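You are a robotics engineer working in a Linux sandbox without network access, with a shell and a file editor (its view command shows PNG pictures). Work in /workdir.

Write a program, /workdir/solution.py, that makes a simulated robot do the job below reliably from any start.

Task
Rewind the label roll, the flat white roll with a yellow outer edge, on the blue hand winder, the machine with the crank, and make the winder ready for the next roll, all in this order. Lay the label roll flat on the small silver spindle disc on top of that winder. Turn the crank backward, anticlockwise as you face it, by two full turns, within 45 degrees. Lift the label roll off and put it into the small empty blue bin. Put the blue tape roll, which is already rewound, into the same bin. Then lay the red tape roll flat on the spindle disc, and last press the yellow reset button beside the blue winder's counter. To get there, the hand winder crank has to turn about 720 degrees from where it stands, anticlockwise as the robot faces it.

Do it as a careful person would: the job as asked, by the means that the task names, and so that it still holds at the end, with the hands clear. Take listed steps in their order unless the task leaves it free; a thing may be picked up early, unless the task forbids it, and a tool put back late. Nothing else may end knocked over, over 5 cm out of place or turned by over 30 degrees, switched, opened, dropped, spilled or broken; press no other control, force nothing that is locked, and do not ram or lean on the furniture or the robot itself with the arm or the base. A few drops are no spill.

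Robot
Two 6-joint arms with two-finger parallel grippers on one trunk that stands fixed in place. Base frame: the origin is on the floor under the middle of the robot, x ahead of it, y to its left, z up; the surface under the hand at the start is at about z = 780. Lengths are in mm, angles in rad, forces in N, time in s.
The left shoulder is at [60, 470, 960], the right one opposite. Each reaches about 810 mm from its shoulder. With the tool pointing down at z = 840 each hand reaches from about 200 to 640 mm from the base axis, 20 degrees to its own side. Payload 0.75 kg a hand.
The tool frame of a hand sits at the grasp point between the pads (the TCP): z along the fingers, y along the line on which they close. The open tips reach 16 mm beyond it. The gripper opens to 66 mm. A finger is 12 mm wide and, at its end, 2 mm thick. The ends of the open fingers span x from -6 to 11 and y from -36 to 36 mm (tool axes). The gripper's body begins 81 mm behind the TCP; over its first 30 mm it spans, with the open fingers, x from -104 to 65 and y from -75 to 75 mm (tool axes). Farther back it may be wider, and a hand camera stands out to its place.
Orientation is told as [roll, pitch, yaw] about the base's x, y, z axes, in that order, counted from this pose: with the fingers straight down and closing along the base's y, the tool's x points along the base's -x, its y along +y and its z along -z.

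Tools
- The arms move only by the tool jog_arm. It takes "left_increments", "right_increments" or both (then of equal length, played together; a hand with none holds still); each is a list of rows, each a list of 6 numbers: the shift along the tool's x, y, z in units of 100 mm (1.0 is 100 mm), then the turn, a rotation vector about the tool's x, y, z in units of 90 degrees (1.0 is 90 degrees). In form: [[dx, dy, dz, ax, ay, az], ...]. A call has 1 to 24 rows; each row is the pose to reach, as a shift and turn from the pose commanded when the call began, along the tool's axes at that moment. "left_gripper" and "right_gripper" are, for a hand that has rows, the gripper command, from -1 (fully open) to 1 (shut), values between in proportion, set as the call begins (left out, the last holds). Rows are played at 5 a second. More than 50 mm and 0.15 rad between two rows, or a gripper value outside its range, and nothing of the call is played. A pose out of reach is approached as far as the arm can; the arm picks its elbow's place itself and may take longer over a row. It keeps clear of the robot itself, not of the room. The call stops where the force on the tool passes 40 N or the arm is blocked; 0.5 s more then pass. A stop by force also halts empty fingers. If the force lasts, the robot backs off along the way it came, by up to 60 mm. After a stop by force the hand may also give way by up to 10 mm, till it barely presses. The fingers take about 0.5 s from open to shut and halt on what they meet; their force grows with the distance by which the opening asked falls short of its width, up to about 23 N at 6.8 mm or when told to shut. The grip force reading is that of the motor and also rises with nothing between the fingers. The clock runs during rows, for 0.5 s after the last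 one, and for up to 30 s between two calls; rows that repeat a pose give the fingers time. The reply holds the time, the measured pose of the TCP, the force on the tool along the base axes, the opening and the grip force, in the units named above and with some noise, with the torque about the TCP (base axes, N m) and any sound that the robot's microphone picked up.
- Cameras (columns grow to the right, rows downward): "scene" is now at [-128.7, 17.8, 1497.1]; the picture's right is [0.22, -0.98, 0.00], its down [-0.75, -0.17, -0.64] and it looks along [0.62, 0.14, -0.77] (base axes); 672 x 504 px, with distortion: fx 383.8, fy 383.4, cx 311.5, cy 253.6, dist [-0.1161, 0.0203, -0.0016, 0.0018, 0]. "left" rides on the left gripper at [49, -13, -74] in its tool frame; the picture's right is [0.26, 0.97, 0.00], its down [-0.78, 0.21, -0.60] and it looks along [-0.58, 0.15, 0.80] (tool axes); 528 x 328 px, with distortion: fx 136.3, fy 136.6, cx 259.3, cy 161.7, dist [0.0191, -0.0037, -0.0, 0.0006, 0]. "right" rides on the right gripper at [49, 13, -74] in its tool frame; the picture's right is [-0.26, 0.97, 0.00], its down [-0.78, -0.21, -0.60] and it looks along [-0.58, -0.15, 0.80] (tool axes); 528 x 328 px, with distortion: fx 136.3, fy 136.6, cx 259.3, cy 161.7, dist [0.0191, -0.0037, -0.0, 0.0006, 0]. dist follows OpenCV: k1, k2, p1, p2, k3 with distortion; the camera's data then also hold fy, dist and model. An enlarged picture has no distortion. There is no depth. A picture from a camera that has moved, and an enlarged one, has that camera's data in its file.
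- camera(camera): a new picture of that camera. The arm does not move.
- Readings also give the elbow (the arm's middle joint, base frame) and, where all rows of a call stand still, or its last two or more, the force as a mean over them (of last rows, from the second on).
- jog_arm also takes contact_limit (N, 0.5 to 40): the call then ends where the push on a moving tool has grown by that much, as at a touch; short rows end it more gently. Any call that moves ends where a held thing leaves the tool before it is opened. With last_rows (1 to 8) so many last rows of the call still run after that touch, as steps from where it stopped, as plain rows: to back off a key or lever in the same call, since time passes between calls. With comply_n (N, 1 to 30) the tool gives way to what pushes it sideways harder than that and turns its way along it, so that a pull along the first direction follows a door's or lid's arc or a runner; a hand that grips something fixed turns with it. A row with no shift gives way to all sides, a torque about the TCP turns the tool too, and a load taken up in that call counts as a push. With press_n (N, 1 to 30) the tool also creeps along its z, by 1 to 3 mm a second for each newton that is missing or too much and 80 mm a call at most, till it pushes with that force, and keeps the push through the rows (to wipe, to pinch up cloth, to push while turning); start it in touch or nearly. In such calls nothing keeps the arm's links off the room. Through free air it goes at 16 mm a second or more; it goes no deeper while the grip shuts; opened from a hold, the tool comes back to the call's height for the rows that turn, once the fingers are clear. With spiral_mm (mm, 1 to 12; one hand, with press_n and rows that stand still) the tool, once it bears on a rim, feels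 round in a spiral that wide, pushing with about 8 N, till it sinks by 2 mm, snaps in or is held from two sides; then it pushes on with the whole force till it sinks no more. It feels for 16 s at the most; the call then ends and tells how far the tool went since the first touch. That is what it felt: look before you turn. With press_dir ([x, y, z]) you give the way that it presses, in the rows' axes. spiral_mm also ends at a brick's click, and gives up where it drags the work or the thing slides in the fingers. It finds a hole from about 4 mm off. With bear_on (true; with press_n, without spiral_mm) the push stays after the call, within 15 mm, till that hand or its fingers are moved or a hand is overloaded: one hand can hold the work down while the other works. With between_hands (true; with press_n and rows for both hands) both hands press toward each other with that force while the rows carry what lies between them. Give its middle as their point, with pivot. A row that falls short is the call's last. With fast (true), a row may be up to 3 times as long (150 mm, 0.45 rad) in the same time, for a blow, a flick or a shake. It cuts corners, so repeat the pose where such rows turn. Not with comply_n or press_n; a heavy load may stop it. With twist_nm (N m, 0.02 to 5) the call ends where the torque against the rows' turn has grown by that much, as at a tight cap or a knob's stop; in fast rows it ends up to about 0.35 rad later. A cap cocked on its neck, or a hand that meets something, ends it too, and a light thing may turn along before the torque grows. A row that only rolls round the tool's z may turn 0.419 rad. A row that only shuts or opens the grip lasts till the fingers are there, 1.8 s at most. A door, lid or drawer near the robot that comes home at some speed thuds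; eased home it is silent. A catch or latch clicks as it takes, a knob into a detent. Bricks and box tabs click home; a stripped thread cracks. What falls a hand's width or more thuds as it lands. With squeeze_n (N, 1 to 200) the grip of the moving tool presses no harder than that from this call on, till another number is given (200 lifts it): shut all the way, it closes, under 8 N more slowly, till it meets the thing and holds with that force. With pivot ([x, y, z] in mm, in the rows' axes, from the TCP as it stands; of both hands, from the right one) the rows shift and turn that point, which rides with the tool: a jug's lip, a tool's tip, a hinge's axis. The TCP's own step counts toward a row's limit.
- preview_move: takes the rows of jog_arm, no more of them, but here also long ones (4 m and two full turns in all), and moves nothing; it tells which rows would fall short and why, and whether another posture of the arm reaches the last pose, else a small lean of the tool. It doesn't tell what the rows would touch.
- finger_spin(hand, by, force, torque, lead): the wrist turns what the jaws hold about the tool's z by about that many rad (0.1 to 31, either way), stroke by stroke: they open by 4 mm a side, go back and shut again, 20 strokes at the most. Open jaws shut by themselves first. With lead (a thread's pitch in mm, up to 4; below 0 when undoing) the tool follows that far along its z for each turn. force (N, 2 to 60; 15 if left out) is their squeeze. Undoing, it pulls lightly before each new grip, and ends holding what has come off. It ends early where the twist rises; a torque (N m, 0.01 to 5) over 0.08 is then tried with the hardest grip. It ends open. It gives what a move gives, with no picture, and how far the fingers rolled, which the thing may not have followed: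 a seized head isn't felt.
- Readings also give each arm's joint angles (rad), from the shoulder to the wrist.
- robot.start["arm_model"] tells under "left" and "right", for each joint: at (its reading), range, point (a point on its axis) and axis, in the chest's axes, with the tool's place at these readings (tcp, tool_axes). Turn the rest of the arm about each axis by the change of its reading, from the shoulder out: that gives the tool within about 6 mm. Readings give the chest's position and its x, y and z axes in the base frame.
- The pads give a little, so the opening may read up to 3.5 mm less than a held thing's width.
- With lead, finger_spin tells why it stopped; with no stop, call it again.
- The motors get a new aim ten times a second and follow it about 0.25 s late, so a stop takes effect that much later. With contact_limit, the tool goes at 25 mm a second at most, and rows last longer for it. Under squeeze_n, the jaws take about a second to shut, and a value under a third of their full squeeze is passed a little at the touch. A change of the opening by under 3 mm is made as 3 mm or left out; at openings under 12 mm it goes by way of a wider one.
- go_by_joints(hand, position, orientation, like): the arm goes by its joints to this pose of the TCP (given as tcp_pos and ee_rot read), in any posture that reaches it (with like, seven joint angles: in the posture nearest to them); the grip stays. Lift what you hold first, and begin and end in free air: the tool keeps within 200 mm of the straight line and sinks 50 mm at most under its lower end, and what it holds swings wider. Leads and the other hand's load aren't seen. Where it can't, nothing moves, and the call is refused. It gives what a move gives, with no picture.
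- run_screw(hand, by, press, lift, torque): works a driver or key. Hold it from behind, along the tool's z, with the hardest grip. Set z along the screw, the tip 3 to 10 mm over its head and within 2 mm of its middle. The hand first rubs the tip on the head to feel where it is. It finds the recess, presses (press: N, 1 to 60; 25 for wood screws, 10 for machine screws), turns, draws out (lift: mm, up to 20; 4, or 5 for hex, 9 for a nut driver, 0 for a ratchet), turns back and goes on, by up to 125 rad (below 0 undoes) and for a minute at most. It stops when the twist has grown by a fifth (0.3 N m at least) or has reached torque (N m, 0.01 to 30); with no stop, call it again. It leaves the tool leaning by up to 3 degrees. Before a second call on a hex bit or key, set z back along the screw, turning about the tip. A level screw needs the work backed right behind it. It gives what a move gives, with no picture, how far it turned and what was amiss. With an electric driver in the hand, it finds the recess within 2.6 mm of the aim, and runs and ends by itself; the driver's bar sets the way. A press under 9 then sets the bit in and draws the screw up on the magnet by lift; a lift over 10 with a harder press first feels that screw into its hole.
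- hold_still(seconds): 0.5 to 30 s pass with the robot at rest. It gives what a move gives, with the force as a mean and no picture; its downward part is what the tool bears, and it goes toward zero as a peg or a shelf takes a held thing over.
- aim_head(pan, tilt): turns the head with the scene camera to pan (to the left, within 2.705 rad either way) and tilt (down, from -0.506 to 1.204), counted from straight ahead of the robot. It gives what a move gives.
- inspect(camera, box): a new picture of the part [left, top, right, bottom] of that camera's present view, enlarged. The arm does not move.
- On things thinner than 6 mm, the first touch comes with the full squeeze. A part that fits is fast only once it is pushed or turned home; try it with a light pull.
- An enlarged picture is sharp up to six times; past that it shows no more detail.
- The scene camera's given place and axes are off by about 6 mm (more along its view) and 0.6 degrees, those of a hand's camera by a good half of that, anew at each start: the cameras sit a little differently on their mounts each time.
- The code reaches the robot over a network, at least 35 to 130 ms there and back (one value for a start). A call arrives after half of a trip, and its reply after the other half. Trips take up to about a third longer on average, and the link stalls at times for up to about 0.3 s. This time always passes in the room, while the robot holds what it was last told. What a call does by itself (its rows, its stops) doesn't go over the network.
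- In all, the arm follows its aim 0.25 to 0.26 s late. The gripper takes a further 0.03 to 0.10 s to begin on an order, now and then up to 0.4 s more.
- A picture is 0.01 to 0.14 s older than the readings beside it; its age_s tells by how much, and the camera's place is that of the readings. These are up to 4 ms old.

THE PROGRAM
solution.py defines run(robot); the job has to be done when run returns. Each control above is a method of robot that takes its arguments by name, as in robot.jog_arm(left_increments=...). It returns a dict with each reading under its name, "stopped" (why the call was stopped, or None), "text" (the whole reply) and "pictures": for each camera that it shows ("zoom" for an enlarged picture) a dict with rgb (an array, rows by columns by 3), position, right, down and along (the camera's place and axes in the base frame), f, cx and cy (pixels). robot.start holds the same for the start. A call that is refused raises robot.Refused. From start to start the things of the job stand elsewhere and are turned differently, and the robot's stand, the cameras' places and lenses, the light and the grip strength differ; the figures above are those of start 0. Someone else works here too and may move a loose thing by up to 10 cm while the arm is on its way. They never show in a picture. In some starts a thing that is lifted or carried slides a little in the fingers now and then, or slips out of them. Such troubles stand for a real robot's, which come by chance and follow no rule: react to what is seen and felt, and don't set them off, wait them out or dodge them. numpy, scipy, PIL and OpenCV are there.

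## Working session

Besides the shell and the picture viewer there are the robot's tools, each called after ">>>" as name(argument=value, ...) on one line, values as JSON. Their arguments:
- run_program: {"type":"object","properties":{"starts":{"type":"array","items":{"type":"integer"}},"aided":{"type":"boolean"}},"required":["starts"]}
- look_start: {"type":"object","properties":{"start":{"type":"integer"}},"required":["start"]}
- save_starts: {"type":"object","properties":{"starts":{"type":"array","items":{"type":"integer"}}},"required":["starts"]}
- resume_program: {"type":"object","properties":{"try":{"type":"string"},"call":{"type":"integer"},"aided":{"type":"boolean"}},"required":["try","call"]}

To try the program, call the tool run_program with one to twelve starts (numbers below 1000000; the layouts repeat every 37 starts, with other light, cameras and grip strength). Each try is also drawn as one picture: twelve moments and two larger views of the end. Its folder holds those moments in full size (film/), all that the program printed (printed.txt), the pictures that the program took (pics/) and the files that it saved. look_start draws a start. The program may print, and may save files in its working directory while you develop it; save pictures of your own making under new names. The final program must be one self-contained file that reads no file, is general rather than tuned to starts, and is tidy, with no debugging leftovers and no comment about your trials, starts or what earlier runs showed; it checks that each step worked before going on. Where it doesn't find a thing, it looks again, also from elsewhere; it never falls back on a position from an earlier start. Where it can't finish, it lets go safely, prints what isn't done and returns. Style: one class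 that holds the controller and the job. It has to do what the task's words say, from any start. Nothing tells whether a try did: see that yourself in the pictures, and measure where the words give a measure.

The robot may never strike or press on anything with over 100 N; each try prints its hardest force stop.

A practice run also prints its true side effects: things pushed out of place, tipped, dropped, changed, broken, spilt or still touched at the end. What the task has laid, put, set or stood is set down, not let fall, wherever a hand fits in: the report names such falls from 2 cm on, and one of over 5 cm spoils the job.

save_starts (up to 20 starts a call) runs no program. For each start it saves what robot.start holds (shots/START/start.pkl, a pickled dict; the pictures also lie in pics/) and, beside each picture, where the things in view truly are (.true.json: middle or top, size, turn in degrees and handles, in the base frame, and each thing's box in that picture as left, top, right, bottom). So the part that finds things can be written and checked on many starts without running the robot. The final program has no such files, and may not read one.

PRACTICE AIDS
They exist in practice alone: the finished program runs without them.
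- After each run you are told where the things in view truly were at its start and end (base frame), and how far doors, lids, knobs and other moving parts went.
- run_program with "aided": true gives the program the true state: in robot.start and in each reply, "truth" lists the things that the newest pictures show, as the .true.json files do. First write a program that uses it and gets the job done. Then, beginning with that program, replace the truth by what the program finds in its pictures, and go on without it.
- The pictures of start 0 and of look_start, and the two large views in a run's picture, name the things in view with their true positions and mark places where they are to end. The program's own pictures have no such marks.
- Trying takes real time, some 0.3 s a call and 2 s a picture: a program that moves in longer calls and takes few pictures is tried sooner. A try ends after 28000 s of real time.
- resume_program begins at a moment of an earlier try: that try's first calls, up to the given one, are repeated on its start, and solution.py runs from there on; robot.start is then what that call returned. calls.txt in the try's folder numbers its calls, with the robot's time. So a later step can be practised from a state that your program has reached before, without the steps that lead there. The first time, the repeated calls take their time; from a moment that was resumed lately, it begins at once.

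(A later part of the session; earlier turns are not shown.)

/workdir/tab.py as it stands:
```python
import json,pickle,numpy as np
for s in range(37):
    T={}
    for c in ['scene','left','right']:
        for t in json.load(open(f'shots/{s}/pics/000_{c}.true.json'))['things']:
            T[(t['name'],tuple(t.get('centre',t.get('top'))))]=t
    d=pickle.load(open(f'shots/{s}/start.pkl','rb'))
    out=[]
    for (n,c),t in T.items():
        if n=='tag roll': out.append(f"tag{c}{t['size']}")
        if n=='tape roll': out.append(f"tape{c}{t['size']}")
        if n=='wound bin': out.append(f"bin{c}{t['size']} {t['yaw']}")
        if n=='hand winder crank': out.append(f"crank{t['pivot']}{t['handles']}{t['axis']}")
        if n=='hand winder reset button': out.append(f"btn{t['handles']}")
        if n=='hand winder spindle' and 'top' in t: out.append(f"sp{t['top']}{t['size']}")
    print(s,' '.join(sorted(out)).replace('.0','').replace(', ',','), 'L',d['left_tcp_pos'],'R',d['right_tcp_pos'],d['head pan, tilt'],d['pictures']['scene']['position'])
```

View /workdir/v/s0.png

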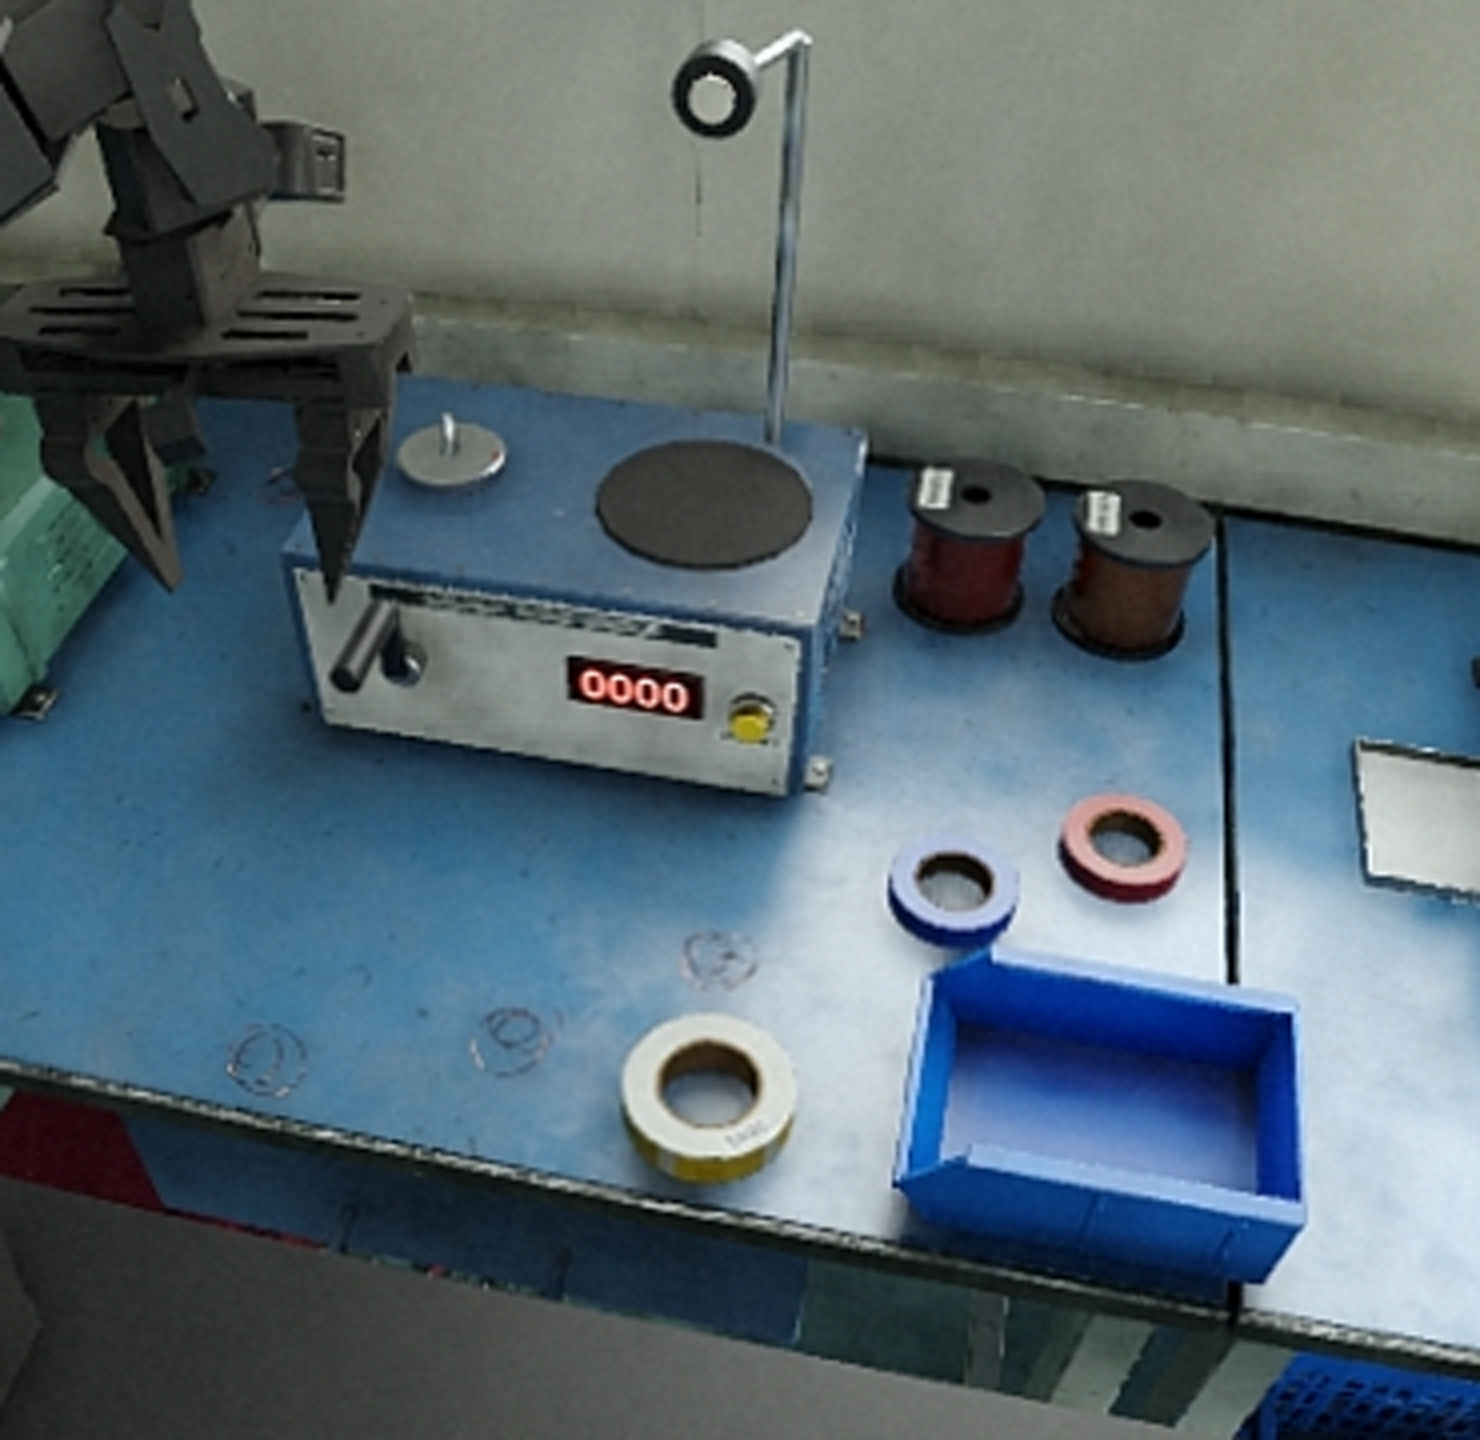

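View /workdir/v/m0.png

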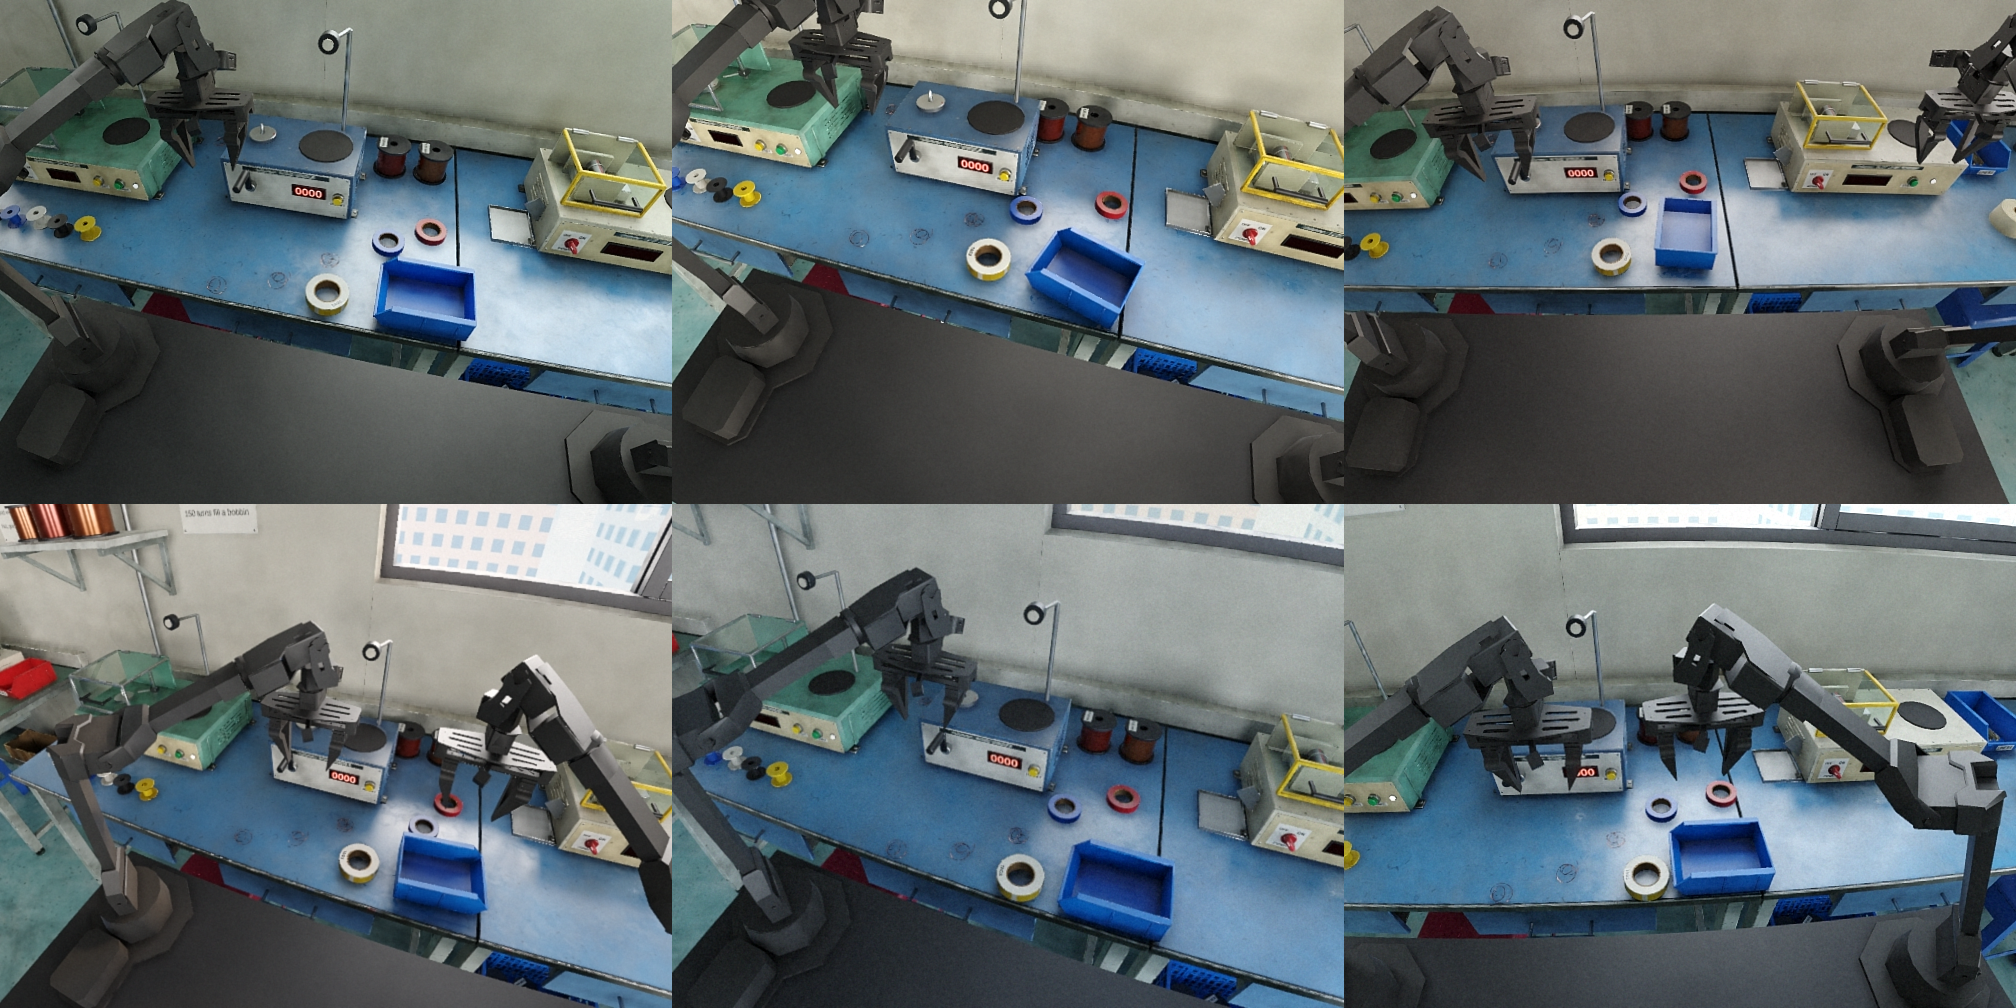

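```bash
cd /workdir; cat > solution.py <<'E'
import numpy as np, os, sys, pickle, time
from scipy.spatial.transform import Rotation as Rot
R0=np.diag([-1.,1,-1])
def rot(rpy): return Rot.from_euler('xyz',rpy).as_matrix()@R0
def rpy(R): return Rot.from_matrix(R@R0).as_euler('xyz')
def run(robot):
    print(os.getcwd(), os.path.exists('/workdir/tab.py'), sys.version)
    r=robot.aim_head(pan=0.15,tilt=0.8); print(r['text'], r.keys(), list(r['pictures']))
    r=robot.go_by_joints(hand='left',position=[300,500,1150],orientation=[0,0,0]); print(r['text'])
    r=robot.camera(camera='scene'); print(r['text'],r.keys())
    p=r['pictures']['scene']
    def box(P,w):
        d=np.array(P)-p['position']; x=d@p['right']/(d@p['along']); y=d@p['down']/(d@p['along'])
        k=1+p['dist'][0]*(x*x+y*y)
        u=p['f']*x*k+p['cx']; v=p['f']*y*k+p['cy']
        return [int(u-w/2),int(v-w*3/8),int(u+w/2),int(v+w*3/8)]
    for P in ([690,340,944],[539,340,890],[336,92,793],[550,-75,790]):
        r=robot.inspect(camera='scene',box=box(P,112)); 
        print(r['text']); print({k:(v.shape if k=='rgb' else v) for k,v in r['pictures']['zoom'].items()})
    r=robot.go_by_joints(hand='left',position=[330,100,1000],orientation=[0,0,0]); print(r['text'])
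    r=robot.jog_arm(left_increments=[[0,0,0.1,0,0,0],[0,0,0.2,0,0,0]]); print(r['text'], list(r['pictures']))
    r=robot.inspect(camera='left',box=[0,0,528,328]);print({k:(v.shape if k=='rgb' else v) for k,v in r['pictures']['zoom'].items()})
    r=robot.inspect(camera='left',box=[150,60,380,260]);print({k:(v.shape if k=='rgb' else v) for k,v in r['pictures']['zoom'].items()})
    for o in ([0,-0.9,0],[0.9,0,0],):
        try:
            r=robot.go_by_joints(hand='left',position=[330,100,1050],orientation=o); print(r['text'])
            r=robot.inspect(camera='scene',box=box(np.array(r['left_tcp_pos'])-rot(o)[:,2]*60,260))
            print({k:(v.shape if k=='rgb' else v) for k,v in r['pictures']['zoom'].items()})
        except robot.Refused as e: print('refused',e)
    print(robot.preview_move(left_increments=[[0,0,5,0,0,0]]))
E
```

```text
(no output)
```

>>> run_program(starts=[0], aided=true)

```text
start 0: the program ran to its end; ended at 8 s after 15 calls; force stops 0; side effects: none; picture: runs/004_start0/film.png
truly, at the start (base frame, mm): tag roll middle [336.0, 92.0, 793.0], turned -46.0 degrees; hand winder spindle top [690.0, 340.0, 944.0], turned -90.0 degrees; hand winder crank middle [539.0, 340.0, 900.0], turned to -0.0 degrees (shut 0.0, open 360.0); wound bin middle [360.0, -115.0, 815.0], turned -180.0 degrees; tape roll middle [522.0, -25.0, 789.0], turned -99.0 degrees; tape roll middle [583.0, -128.0, 789.0], turned -90.0 degrees; hand winder reset button middle [566.0, 115.0, 860.0], slid to -0.0 (shut 0.0, open 6.0); wire offcut middle [309.0, 345.0, 784.0], turned 58.0 degrees; wire offcut middle [355.0, 210.0, 784.0], turned -1.0 degrees; slot liner former power switch middle [564.0, -460.0, 842.0], turned to 0.0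 degrees (shut 0.0, open 90.0); wire offcut middle [440.0, 107.0, 784.0], turned -111.0 degrees; slot liner former guard middle [688.0, -505.0, 978.0], turned to -0.0 degrees (shut 0.0, open 95.0); hand winder spindle middle [690.0, 340.0, 939.0], turned to -0.0 degrees (shut 0.0, open 360.0)
truly, at the end (base frame, mm): tag roll middle [336.0, 92.0, 793.0], turned -46.0 degrees; hand winder spindle top [690.0, 340.0, 944.0], turned -90.0 degrees; hand winder crank middle [539.0, 340.0, 900.0], turned to -0.0 degrees (shut 0.0, open 360.0); wound bin middle [360.0, -115.0, 815.0], turned -180.0 degrees; tape roll middle [522.0, -25.0, 789.0], turned -99.0 degrees; tape roll middle [583.0, -128.0, 789.0], turned -90.0 degrees; hand winder reset button middle [566.0, 115.0, 860.0], slid to -0.0 (shut 0.0, open 6.0); wire offcut middle [355.0, 210.0, 784.0], turned -1.0 degrees; wire offcut middle [440.0, 107.0, 784.0], turned -111.0 degrees; wire offcut middle [309.0, 345.0, 784.0], turned 58.0 degrees; slot liner former power switch middle [564.0, -460.0, 842.0], turned to 0.0 degrees (shut 0.0, open 90.0); slot liner former guard middle [688.0, -505.0, 978.0], turned to -0.0 degrees (shut 0.0, open 95.0); hand winder spindle middle [690.0, 340.0, 939.0], turned to -0.0 degrees (shut 0.0, open 360.0); coil winding bench second drawer middle [467.0, 240.0, 627.0], slid to 0.0 (shut 0.0, open 340.0)
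truly, parts that move: hand winder crank turns from 0 (shut) to 360 (open) degrees: -0 at the start, -0 to -0 on the way, -0 at the end; hand winder reset button slides from 0 (shut) to 6 (open) mm: -0 at the start, -0 to -0 on the way, -0 at the end; slot liner former power switch turns from 0 (shut) to 90 (open) degrees: 0 at the start, 0 to 0 on the way, 0 at the end; slot liner former guard turns from 0 (shut) to 95 (open) degrees: -0 at the start, -0 to -0 on the way, -0 at the end; hand winder spindle turns from 0 (shut) to 360 (open) degrees: -0 at the start, -0 to -0 on the way, -0 at the end; coil winder start button slides from 0 (shut) to 6 (open) mm: -0 at the start, -0 to -0 on the way, -0 at the end; coil winding bench second drawer slides from 0 (shut) to 340 (open) mm: 0 at the start, 0 to 0 on the way, 0 at the end
would fall short': 'row 1 (row 1: joint 2 at its end (1 is at the shoulder); short by 67.0 mm and 0.0 rad; no clear posture reaches the last pose from here)', 'truth': [{'name': 'tag roll', 'centre': [336.0, 92.0, 793.0], 'size': [96.0, 91.0, 26.0], 'yaw': -46.0, 'tilt': 0, 'foot_top_z': [780.0, 806.0]}, {'name': 'hand winder spindle', 'top': [690.0, 340.0, 944.0], 'size': [68.0, 68.0], 'yaw': -90.0}, {'name': 'hand winder crank', 'centre': [539.0, 340.0, 900.0], 'handles': [[514.0, 340.0, 920.0]], 'moves': 'turns', 'axis': [1.0, 0.0, 0.0], 'pivot': [579.0, 340.0, 865.0], 'now': -0.0, 'shut_open': [0.0, 360.0]}, {'name': 'wound bin', 'centre': [360.0, -115.0, 815.0], 'size': [146.0, 200.0, 70.0], 'yaw': -180.0, 'tilt': 0, 'foot_top_z': [780.0, 850.0]}, {'name': 'tape roll', 'centre': [522.0, -25.0, 789.0], 'size': [80.0, 76.0, 19.0], 'yaw': -99.0, 'tilt': 0, 'foot_top_z': [780.0, 799.0]}, {'name': 'tape roll', 'centre': [583.0, -128.0, 789.0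], 'size': [80.0, 76.0, 19.0], 'yaw': -90.0, 'tilt': 0, 'foot_top_z': [780.0, 799.0]}, {'name': 'hand winder reset button', 'centre': [566.0, 115.0, 860.0], 'handles': [[560.0, 115.0, 860.0]], 'moves': 'slides', 'axis': [1.0, 0.0, 0.0], 'now': -0.0, 'shut_open': [0.0, 6.0]}, {'name': 'wire offcut', 'centre': [355.0, 210.0, 784.0], 'size': [45.0, 42.0, 8.0], 'yaw': -1.0, 'tilt': 0, 'foot_top_z': [780.0, 788.0]}, {'name': 'wire offcut', 'centre': [440.0, 107.0, 784.0], 'size': [43.0, 35.0, 8.0], 'yaw': -111.0, 'tilt': 0, 'foot_top_z': [780.0, 788.0]}, {'name': 'wire offcut', 'centre': [309.0, 345.0, 784.0], 'size': [45.0, 43.0, 8.0], 'yaw': 58.0, 'tilt': 0, 'foot_top_z': [780.0, 788.0]}, {'name': 'slot liner former power switch', 'centre': [564.0, -460.0, 842.0], 'handles': [[558.0, -460.0, 842.0]], 'moves': 'turns', 'axis': [1.0, 0.0, 0.0], 'pivot': [579.0, -460.0, 842.0], 'now': 0.0, 'shut_open': [0.0, 90.0]}, {'name': 'slot liner former guard', 'centre': [688.0, -505.0, 978.0], 'handles': [[585.0, -505.0, 965.0]], 'moves': 'turns', 'axis': [0.0, 1.0, 0.0], 'pivot': [795.0, -505.0, 1010.0], 'now': -0.0, 'shut_open': [0.0, 95.0]}, {'name': 'hand winder spindle', 'centre': [690.0, 340.0, 939.0], 'moves': 'turns', 'axis': [0.0, 0.0, 1.0], 'pivot': [690.0, 340.0, 930.0], 'now': -0.0, 'shut_open': [0.0, 360.0]}, {'name': 'coil winding bench second drawer', 'centre': [467.0, 240.0, 627.0], 'handles': [[257.0, 240.0, 650.0]], 'moves': 'slides', 'axis': [-1.0, 0.0, 0.0], 'now': 0.0, 'shut_open': [0.0, 340.0]}], 'pictures': {}}
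```

```bash
cd /workdir/runs/004_start0; ls . pics film; cat calls.txt; grep -v "^right_\|^chest" printed.txt | cut -c1-700 | head -150
```

```text
.:
calls.txt
film
film.png
pics
printed.txt
solution.py

film:
00_0s.png
01_0s.png
02_3s.png
03_3s.png
04_3s.png
05_3s.png
06_8s.png
07_8s.png
08_8s.png
09_8s.png
10_8s.png
11_8s.png

pics:
000_left.json
000_left.png
000_right.json
000_right.png
000_scene.json
000_scene.png
003_scene.json
003_scene.png
004_zoom.json
004_zoom.png
005_zoom.json
005_zoom.png
006_zoom.json
006_zoom.png
007_zoom.json
007_zoom.png
010_zoom.json
010_zoom.png
011_zoom.json
011_zoom.png
014_zoom.json
014_zoom.png
1 1.1 s aim_head
2 2.7 s go_by_joints
3 2.8 s camera
4 2.9 s inspect
5 2.9 s inspect
6 3.0 s inspect
7 3.0 s inspect
8 5.0 s go_by_joints
9 6.0 s jog_arm
10 6.0 s inspect
11 6.0 s inspect
12 7.9 s go_by_joints
13 7.9 s inspect
14 8.0 s preview_move
/workdir/runs/004_start0 True 3.13.15 (main, Aug  5 2026, 12:25:43) [GCC 15.3.0]
t: 1.1
left_tcp_pos: [312.2, 279.3, 1146.2]
left_ee_rot: [0.005, 0.007, 0.0]
left_ft_force: [-1.7, 0.9, -3.7]
left_torque: [-0.31, -0.27, -0.08]
left_opening: 66.0
left_gripper_force: 0.0
left_joint angles: [0.648, -0.101, 0.0, 1.396, 0.0, 1.855, 0.646]
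left_elbow: [83.0, 452.1, 1264.0]
head pan, tilt: [0.152, 0.801] dict_keys(['stopped', 'text', 't', 'left_tcp_pos', 'left_ee_rot', 'left_ft_force', 'left_torque', 'left_opening', 'left_gripper_force', 'left_joint angles', 'left_elbow', 'right_tcp_pos', 'right_ee_rot', 'right_ft_force', 'right_torque', 'right_opening', 'right_gripper_force', 'right_joint angles', 'right_elbow', 'chest position', 'chest axes', 'head pan, tilt', 'truth', 'pictures']) []
t: 2.7
left_tcp_pos: [305.3, 499.4, 1145.0]
left_ee_rot: [0.0, 0.012, 0.0]
left_ft_force: [11.6, 0.2, 7.8]
left_torque: [0.07, -0.44, 0.08]
left_opening: 66.0
left_gripper_force: 0.0
left_joint angles: [-0.119, -0.325, 0.0, 1.621, -0.002, 1.859, -0.119]
left_elbow: [21.0, 465.0, 1263.1]
head pan, tilt: [0.152, 0.799]
taken dict_keys(['stopped', 'text', 'taken', 'truth', 'pictures'])
5.78 times; it has an f, cx and cy of its own
{'position': array([-123.3,   12.8, 1503.7]), 'right': array([ 0.1509, -0.9885,  0.    ]), 'down': array([-0.7093, -0.1083, -0.6966]), 'along': array([ 0.6886,  0.1051, -0.7175]), 'f': 2218.2, 'cx': 795.3, 'cy': 758.0, 'age_s': 0.037, 'rgb': (506, 672, 3)}
5.82 times; it has an f, cx and cy of its own
{'position': array([-123.3,   12.8, 1503.7]), 'right': array([ 0.1509, -0.9885,  0.    ]), 'down': array([-0.7093, -0.1083, -0.6965]), 'along': array([ 0.6886,  0.1051, -0.7175]), 'f': 2234.7, 'cx': 879.3, 'cy': 446.7, 'age_s': 0.041, 'rgb': (506, 672, 3)}
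5.89 times; it has an f, cx and cy of its own
{'position': array([-123.3,   12.8, 1503.7]), 'right': array([ 0.1509, -0.9885,  0.    ]), 'down': array([-0.7093, -0.1083, -0.6966]), 'along': array([ 0.6886,  0.1051, -0.7175]), 'f': 2259.4, 'cx': 363.8, 'cy': -185.7, 'age_s': 0.034, 'rgb': (506, 672, 3)}
5.90 times; it has an f, cx and cy of its own
{'position': array([-123.3,   12.8, 1503.7]), 'right': array([ 0.1509, -0.9885,  0.    ]), 'down': array([-0.7093, -0.1083, -0.6966]), 'along': array([ 0.6886,  0.1051, -0.7175]), 'f': 2264.1, 'cx': -103.1, 'cy': 183.6, 'age_s': 0.017, 'rgb': (506, 672, 3)}
t: 5.0
left_tcp_pos: [329.4, 104.4, 994.4]
left_ee_rot: [0.018, 0.012, -0.002]
left_ft_force: [-9.8, 14.2, -5.1]
left_torque: [0.29, 0.14, -0.06]
left_opening: 66.0
left_gripper_force: 0.1
left_joint angles: [0.935, 0.354, 0.0, 1.306, 0.0, 1.504, 0.934]
left_elbow: [155.0, 341.0, 1221.0]
head pan, tilt: [0.152, 0.799]
t: 6.0
left_tcp_pos: [330.9, 101.2, 979.1]
left_ee_rot: [0.007, 0.005, -0.001]
left_ft_force: [2.9, -3.8, 6.2]
left_torque: [0.32, 0.27, -0.05]
left_opening: 66.0
left_gripper_force: 0.1
left_joint angles: [0.937, 0.363, 0.0, 1.344, 0.0, 1.445, 0.935]
left_elbow: [156.1, 339.1, 1219.1]
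left joints allow a turn about the tool's z of: [3.84, -2.094]
head pan, tilt: [0.152, 0.799] []
{'position': array([ 283.3,   89.4, 1052.6]), 'right': array([-0.2557,  0.9667,  0.0081]), 'down': array([0.7779, 0.2008, 0.5955]), 'along': array([ 0.574 ,  0.1586, -0.8033]), 'f': 136.1, 'cx': 259.6, 'cy': 161.6, 'age_s': 0.018, 'rgb': (328, 528, 3)}
{'position': array([ 283.3,   89.4, 1052.5]), 'right': array([-0.2557,  0.9667,  0.0082]), 'down': array([0.7779, 0.2007, 0.5955]), 'along': array([ 0.574 ,  0.1586, -0.8033]), 'f': 226.3, 'cx': 255.0, 'cy': 166.8, 'age_s': 0.034, 'rgb': (328, 528, 3)}
t: 7.9
left_tcp_pos: [331.2, 98.5, 1033.5]
left_ee_rot: [0.054, -0.88, -0.033]
left_ft_force: [4.9, -16.4, 1.6]
left_torque: [0.3, 0.07, 0.34]
left_opening: 66.0
left_gripper_force: 0.1
left_joint angles: [1.269, 0.162, 0.0, 1.698, -0.932, 1.187, 1.592]
left_elbow: [92.0, 367.0, 1246.1]
head pan, tilt: [0.152, 0.799]
{'position': array([-123.3,   12.8, 1503.7]), 'right': array([ 0.1509, -0.9885,  0.    ]), 'down': array([-0.7093, -0.1083, -0.6966]), 'along': array([ 0.6886,  0.1051, -0.7175]), 'f': 967.8, 'cx': 377.8, 'cy': 247.2, 'age_s': 0.022, 'rgb': (506, 672, 3)}
refused it found no way there; nothing moved
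{'stopped': None, 'text': 'left hand would fall short: row 1 (row 1: joint 2 at its end (1 is at the shoulder); short by 67.0 mm and 0.0 rad; no clear posture reaches the last pose from here)', 'left hand would fall short': 'row 1 (row 1: joint 2 at its end (1 is at the shoulder); short by 67.0 mm and 0.0 rad; no clear posture reaches the last pose from here)', 'truth': [{'name': 'tag roll', 'centre': [336.0, 92.0, 793.0], 'size': [96.0, 91.0, 26.0], 'yaw': -46.0, 'tilt': 0, 'foot_top_z': [780.0, 806.0]}, {'name': 'hand winder spindle', 'top': [690.0, 340.0, 944.0], 'size': [68.0, 68.0], 'yaw': -90.0}, {'name': 'hand winder crank', 'centre': [539.0, 340.0, 900.0], 'handles': [[514.0, 340.0, 
```

```bash
cd /workdir; cat > mont.py <<'E'
import sys,cv2,numpy as np
def mont(files,out,cols=3,w=None):
    ims=[cv2.imread(f) if isinstance(f,str) else f for f in files]
    W=w or max(i.shape[1] for i in ims)
    ims=[cv2.resize(i,(W,int(i.shape[0]*W/i.shape[1])),interpolation=cv2.INTER_AREA if W<i.shape[1] else cv2.INTER_CUBIC) for i in ims]
    rows=[]
    for k in range(0,len(ims),cols):
        r=ims[k:k+cols]; H=max(i.shape[0] for i in r)
        r=[np.pad(i,((0,H-i.shape[0]),(0,0),(0,0))) for i in r]+[np.zeros((H,W,3),np.uint8)]*(cols-len(r))
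        rows.append(np.hstack(r))
    cv2.imwrite(out,np.vstack(rows))
if __name__=='__main__':
    mont(sys.argv[4:],sys.argv[1],int(sys.argv[2]),int(sys.argv[3]) or None)
E
P=runs/004_start0/pics; python3 mont.py v/a.png 3 600 $P/004_zoom.png $P/005_zoom.png $P/006_zoom.png $P/007_zoom.png $P/014_zoom.png $P/010_zoom.png
```

```text
(no output)
```

View /workdir/v/a.png

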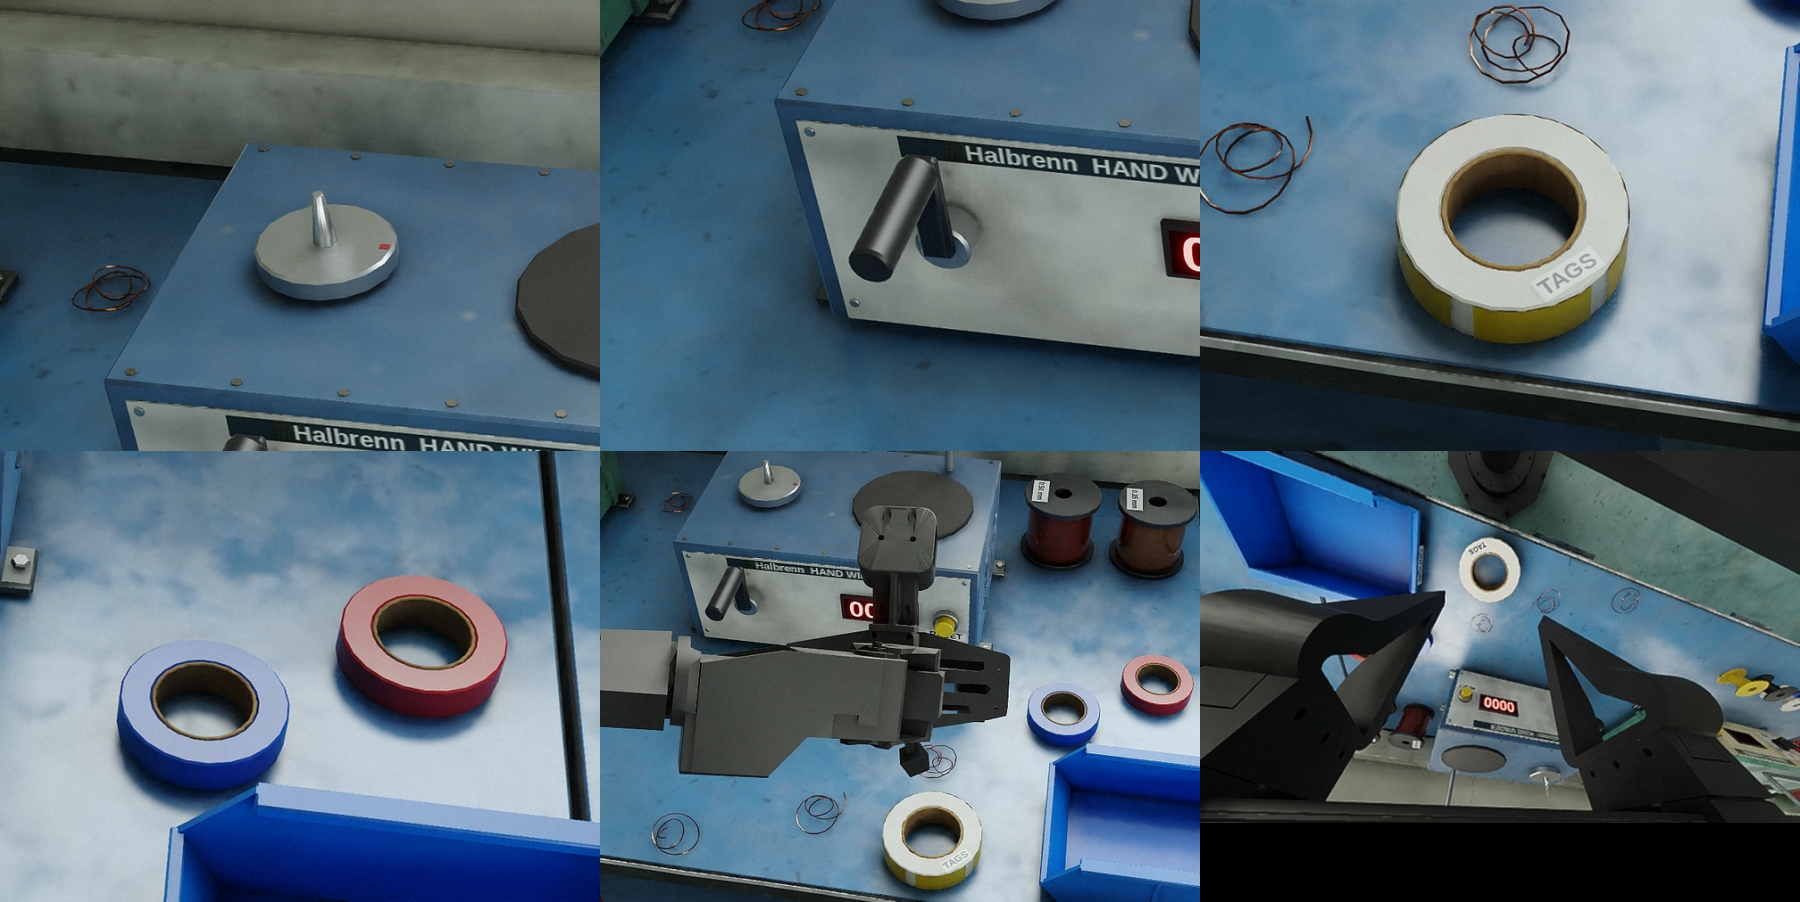

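```bash
cd /workdir; cat > dev.py <<'E'
import numpy as np, pickle, cv2
from scipy.spatial.transform import Rotation as Rot
np.set_printoptions(precision=1,suppress=True,linewidth=160)
R0=np.diag([-1.,1,-1])
def rot(rpy): return Rot.from_euler('xyz',rpy).as_matrix()@R0
def rpy(R): return Rot.from_matrix(R@R0).as_euler('xyz')
def tool(yaw,tilt): return Rot.from_euler('yz',[-tilt,yaw],degrees=True).as_matrix()@R0
def proj(p,P):
    d=np.asarray(P,float)-p['position']; z=d@p['along']; x=d@p['right']/z; y=d@p['down']/z
    if 'dist' in p:
        k1,k2,p1,p2,k3=p['dist']; r2=x*x+y*y; k=1+k1*r2+k2*r2*r2
        x,y=x*k+2*p1*x*y+p2*(r2+2*x*x), y*k+p1*(r2+2*y*y)+2*p2*x*y
    return np.stack([p['f']*x+p['cx'],p.get('fy',p['f'])*y+p['cy']],-1)
def ray(p,uv):
    uv=np.asarray(uv,float).reshape(-1,1,2)
    K=np.array([[p['f'],0,p['cx']],[0,p.get('fy',p['f']),p['cy']],[0,0,1]])
    n=cv2.undistortPoints(uv,K,np.array(p.get('dist',np.zeros(5)),float))[:,0]
    return n[:,:1]*p['right']+n[:,1:]*p['down']+p['along']
class D:
    def __init__(s,robot): s.robot=robot; s.r=robot.start; s.log=[]; s.cam=dict(robot.start['pictures'])
    def pose(s,h): return np.array(s.r[h+'_tcp_pos']),rot(s.r[h+'_ee_rot'])
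    def show(s,h,tag=''):
        r=s.r; print(tag,'t',r['t'],r[h+'_tcp_pos'],r[h+'_ee_rot'],'F',r[h+'_ft_force'],'op',r[h+'_opening'],r[h+'_gripper_force'],'q',r[h+'_joint angles'],r['stopped'] or '')
    def go(s,h,p,R,**k):
        try: s.r=s.robot.go_by_joints(hand=h,position=list(map(float,p)),orientation=list(map(float,rpy(R))),**k)
        except s.robot.Refused as e: print('refused',p,e); return False
        s.show(h,f'go {np.array(p)} {rpy(R).round(3).tolist()}'); return True
    def move(s,h,p,R=None,step=25,hold=0,quiet=False,**k):
        p0,Rm=s.pose(h); R=Rm if R is None else R
        d=Rm.T@(np.array(p)-p0); w=Rot.from_matrix(Rm.T@R).as_rotvec()
        n=int(min(24-hold,max(1,np.ceil(np.linalg.norm(d)/step),np.ceil(np.linalg.norm(w)/.1))))
        rows=[[*(d*i/n/100),*(w*i/n/(np.pi/2))] for i in list(range(1,n+1))+[n]*hold]
        s.r=s.robot.jog_arm(**{h+'_increments':rows},**k)
        if not quiet: s.show(h,f'mv {np.array(p)}')
    def grip(s,h,g,**k):
        s.r=s.robot.jog_arm(**{h+'_increments':[[0]*6],h+'_gripper':g},**k); s.show(h,f'grip {g}')
    def shot(s,c,tag='',box=None):
        r=s.robot.camera(camera=c) if box is None else s.robot.inspect(camera=c,box=[int(b) for b in box])
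        p=list(r['pictures'].values())[0]
        if box is None: s.cam[c]=p
        s.log.append(dict(tag=tag,cam=c,pic=p,r={k:v for k,v in s.r.items() if k!='pictures'},truth=r.get('truth'))); return p
    def zoom(s,P,w,tag=''):
        u,v=proj(s.cam['scene'],P); u=np.clip(u,w/2,672-w/2); v=np.clip(v,w*3/8,504-w*3/8)
        return s.shot('scene',tag,[u-w/2,v-w*3/8,u+w/2,v+w*3/8])
    def save(s): pickle.dump(s.log,open('log.pkl','wb'))
    def truth(s):
        T={}
        for t in s.robot.start['truth']+s.r.get('truth',[]):
            n=t['name']
            if n=='tape roll': n='blue' if t['centre'][0]<0 else 'tape'
            if 'top' in t: n='top'
            T[n]=t
        return T
E
cat > solution.py <<'E'
import sys; sys.path.insert(0,'/workdir')
from dev import *
def run(robot):
    d=D(robot)
    d.r=robot.aim_head(pan=0.4,tilt=0.4); p=d.shot('scene','s')
    c=p['position']; P=np.array([330,250,1230.]); v=P-c; v/=np.linalg.norm(v)
    z=np.array([0,0,-1.]); z-=v*(z@v); z/=np.linalg.norm(z)
    for nm,R in (('alongx',np.stack([-v,np.cross(z,-v),z],1)),('alongy',np.stack([np.cross(v,z),v,z],1))):
        if d.go('left',P,R):
            d.zoom(P-z*100,330,nm); d.zoom(P-z*30,130,nm)
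            d.grip('left',1); d.zoom(P-z*30,130,nm+'shut'); d.shot('left','shut'); d.shot('left','shutz',[210,70,330,170]); d.grip('left',-1)
    d.r=robot.aim_head(pan=0.15,tilt=0.8); d.shot('scene','s')
    d.go('left',[250,560,1150],tool(0,0))
    d.zoom([630,230,880],200,'winder'); d.zoom([360,-115,815],160,'bin')
    for yaw,tilt in ((-55,0),(-55,20),(-55,40),(-20,40)):
        R=tool(yaw,tilt)
        d.go('left',np.array([336,92,880])+R[:,1]*35,R); d.shot('left','tag')
    d.go('left',[400,250,1050],tool(-20,40))
    d.go('left',[680,375,1040],tool(-10,40)); d.shot('left','spin')
    d.go('left',[450,340,1040],tool(-10,40)); d.shot('left','crank')
    d.move('left',[460,340,960],tool(0,35)); d.shot('left','crank')
    d.move('left',[480,150,900],tool(-20,55)); d.shot('left','btn')
    d.save()
E
```

```text
(no output)
```

>>> run_program(starts=[0])

```text
start 0: the program ran to its end; ended at 23 s after 26 calls; force stops 0; side effects: none; picture: runs/005_start0/film.png
truly, at the start (base frame, mm): tag roll middle [336.0, 92.0, 793.0], turned -46.0 degrees; hand winder spindle top [690.0, 340.0, 944.0], turned -90.0 degrees; hand winder crank middle [539.0, 340.0, 900.0], turned to -0.0 degrees (shut 0.0, open 360.0); wound bin middle [360.0, -115.0, 815.0], turned -180.0 degrees; tape roll middle [522.0, -25.0, 789.0], turned -99.0 degrees; tape roll middle [583.0, -128.0, 789.0], turned -90.0 degrees; hand winder reset button middle [566.0, 115.0, 860.0], slid to -0.0 (shut 0.0, open 6.0); wire offcut middle [309.0, 345.0, 784.0], turned 58.0 degrees; wire offcut middle [355.0, 210.0, 784.0], turned -1.0 degrees; slot liner former power switch middle [564.0, -460.0, 842.0], turned to 0.0 degrees (shut 0.0, open 90.0); wire offcut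 middle [440.0, 107.0, 784.0], turned -111.0 degrees; slot liner former guard middle [688.0, -505.0, 978.0], turned to -0.0 degrees (shut 0.0, open 95.0); hand winder spindle middle [690.0, 340.0, 939.0], turned to -0.0 degrees (shut 0.0, open 360.0)
truly, at the end (base frame, mm): tag roll middle [336.0, 92.0, 793.0], turned -46.0 degrees; hand winder spindle top [690.0, 340.0, 944.0], turned -90.0 degrees; hand winder crank middle [539.0, 340.0, 900.0], turned to -0.0 degrees (shut 0.0, open 360.0); wound bin middle [360.0, -115.0, 815.0], turned -180.0 degrees; tape roll middle [522.0, -25.0, 789.0], turned -99.0 degrees; tape roll middle [583.0, -128.0, 789.0], turned -90.0 degrees; hand winder reset button middle [566.0, 115.0, 860.0], slid to -0.0 (shut 0.0, open 6.0); wire offcut middle [440.0, 107.0, 784.0], turned -111.0 degrees; wire offcut middle [355.0, 210.0, 784.0], turned -1.0 degrees; wire offcut middle [309.0, 345.0, 784.0], turned 58.0 degrees; coil winding bench second drawer middle [467.0, 240.0, 627.0], slid to 0.0 (shut 0.0, open 340.0); hand winder spindle middle [690.0, 340.0, 939.0], turned to -0.0 degrees (shut 0.0, open 360.0); wire spool middle [830.0, 0.0, 825.0], turned -180.0 degrees; slot liner former power switch middle [564.0, -460.0, 842.0], turned to 0.0 degrees (shut 0.0, open 90.0); slot liner former guard middle [688.0, -505.0, 978.0], turned to -0.0 degrees (shut 0.0, open 95.0)
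truly, parts that move: hand winder crank turns from 0 (shut) to 360 (open) degrees: -0 at the start, -0 to -0 on the way, -0 at the end; hand winder reset button slides from 0 (shut) to 6 (open) mm: -0 at the start, -0 to -0 on the way, -0 at the end; slot liner former power switch turns from 0 (shut) to 90 (open) degrees: 0 at the start, 0 to 0 on the way, 0 at the end; slot liner former guard turns from 0 (shut) to 95 (open) degrees: -0 at the start, -0 to -0 on the way, -0 at the end; hand winder spindle turns from 0 (shut) to 360 (open) degrees: -0 at the start, -0 to -0 on the way, -0 at the end; coil winder start button slides from 0 (shut) to 6 (open) mm: -0 at the start, -0 to -0 on the way, -0 at the end; coil winding bench second drawer slides from 0 (shut) to 340 (open) mm: 0 at the start, 0 to 0 on the way, 0 at the end
refused [ 330.  250. 1230.] it found no way there; nothing moved
refused [ 330.  250. 1230.] it found no way there; nothing moved
go [ 250  560 1150] [0.0, 0.0, 0.0] t 4.9 [254.4, 561.8, 1146.4] [-0.003, 0.009, 0.0] F [10.2, 3.3, 6.8] op 66.0 0.1 q [-0.44, -0.426, 0.0, 1.696, 0.0, 1.881, -0.442] 
go [364.7 112.1 880. ] [0.0, 0.0, -0.96] t 7.3 [362.3, 117.5, 873.7] [0.0, 0.024, -0.958] F [-10.0, 12.0, 0.9] op 66.0 0.0 q [0.862, 0.496, 0.0, 1.494, -0.003, 1.176, -0.094] 
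go [364.7 112.1 880. ] [0.0, -0.349, -0.96] t 8.7 [361.5, 113.8, 862.0] [-0.002, -0.305, -0.958] F [10.0, -13.7, -3.0] op 66.0 0.0 q [0.853, 0.349, 0.0, 1.819, 0.052, 0.67, -0.141] 
go [364.7 112.1 880. ] [0.0, -0.698, -0.96] t 10.1 [360.9, 113.8, 863.3] [-0.007, -0.658, -0.96] F [9.8, -9.5, -6.4] op 66.0 0.0 q [0.834, 0.258, 0.0, 2.103, 0.586, 0.152, -0.682] 
go [348.  124.9 880. ] [0.0, -0.698, -0.349] t 12.5 [346.8, 128.8, 865.1] [0.018, -0.672, -0.363] F [4.0, -3.3, -7.5] op 66.0 0.1 q [1.058, 0.258, 0.0, 2.103, 2.059, -0.485, -1.531] 
go [ 400  250 1050] [0.0, -0.698, -0.349] t 16.0 [398.6, 248.9, 1033.0] [0.009, -0.658, -0.361] F [-0.3, 0.4, -9.7] op 66.0 0.1 q [0.677, -0.208, 0.0, 2.03, -0.309, 0.712, 0.49] 
go [ 680  375 1040] [0.0, -0.698, -0.175] t 17.8 [677.3, 374.0, 1029.2] [-0.002, -0.681, -0.173] F [-23.7, 2.4, -7.5] op 66.0 0.0 q [0.15, 0.513, 0.0, 1.082, 0.021, 0.867, -0.031] 
go [ 450  340 1040] [0.0, -0.698, -0.175] t 19.7 [452.3, 340.7, 1028.5] [0.005, -0.667, -0.173] F [13.8, -4.9, 3.8] op 66.0 0.0 q [0.382, -0.187, 0.0, 2.03, -0.22, 0.658, 0.339] 
mv [460 340 960] t 20.9 [458.8, 339.9, 972.0] [-0.009, -0.636, 0.003] F [2.5, -1.0, 7.4] op 66.0 0.1 q [0.429, -0.07, 0.0, 2.091, -0.457, 0.576, 0.745] 
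mv [480 150 900] t 23.3 [476.8, 152.6, 892.4] [0.005, -0.942, -0.354] F [-9.0, 8.8, 4.8] op 66.0 0.1 q [0.78, 0.353, 0.0, 1.998, -1.855, 0.361, 2.135]
```

```bash
cd /workdir; python3 -c "
import pickle,cv2
from mont import mont
L=pickle.load(open('runs/005_start0/log.pkl','rb'))
ims=[l['pic']['rgb'][...,::-1] for l in L if l['tag']!='s']
mont(ims,'v/a.png',3,640)
"
```

```text
(no output)
```

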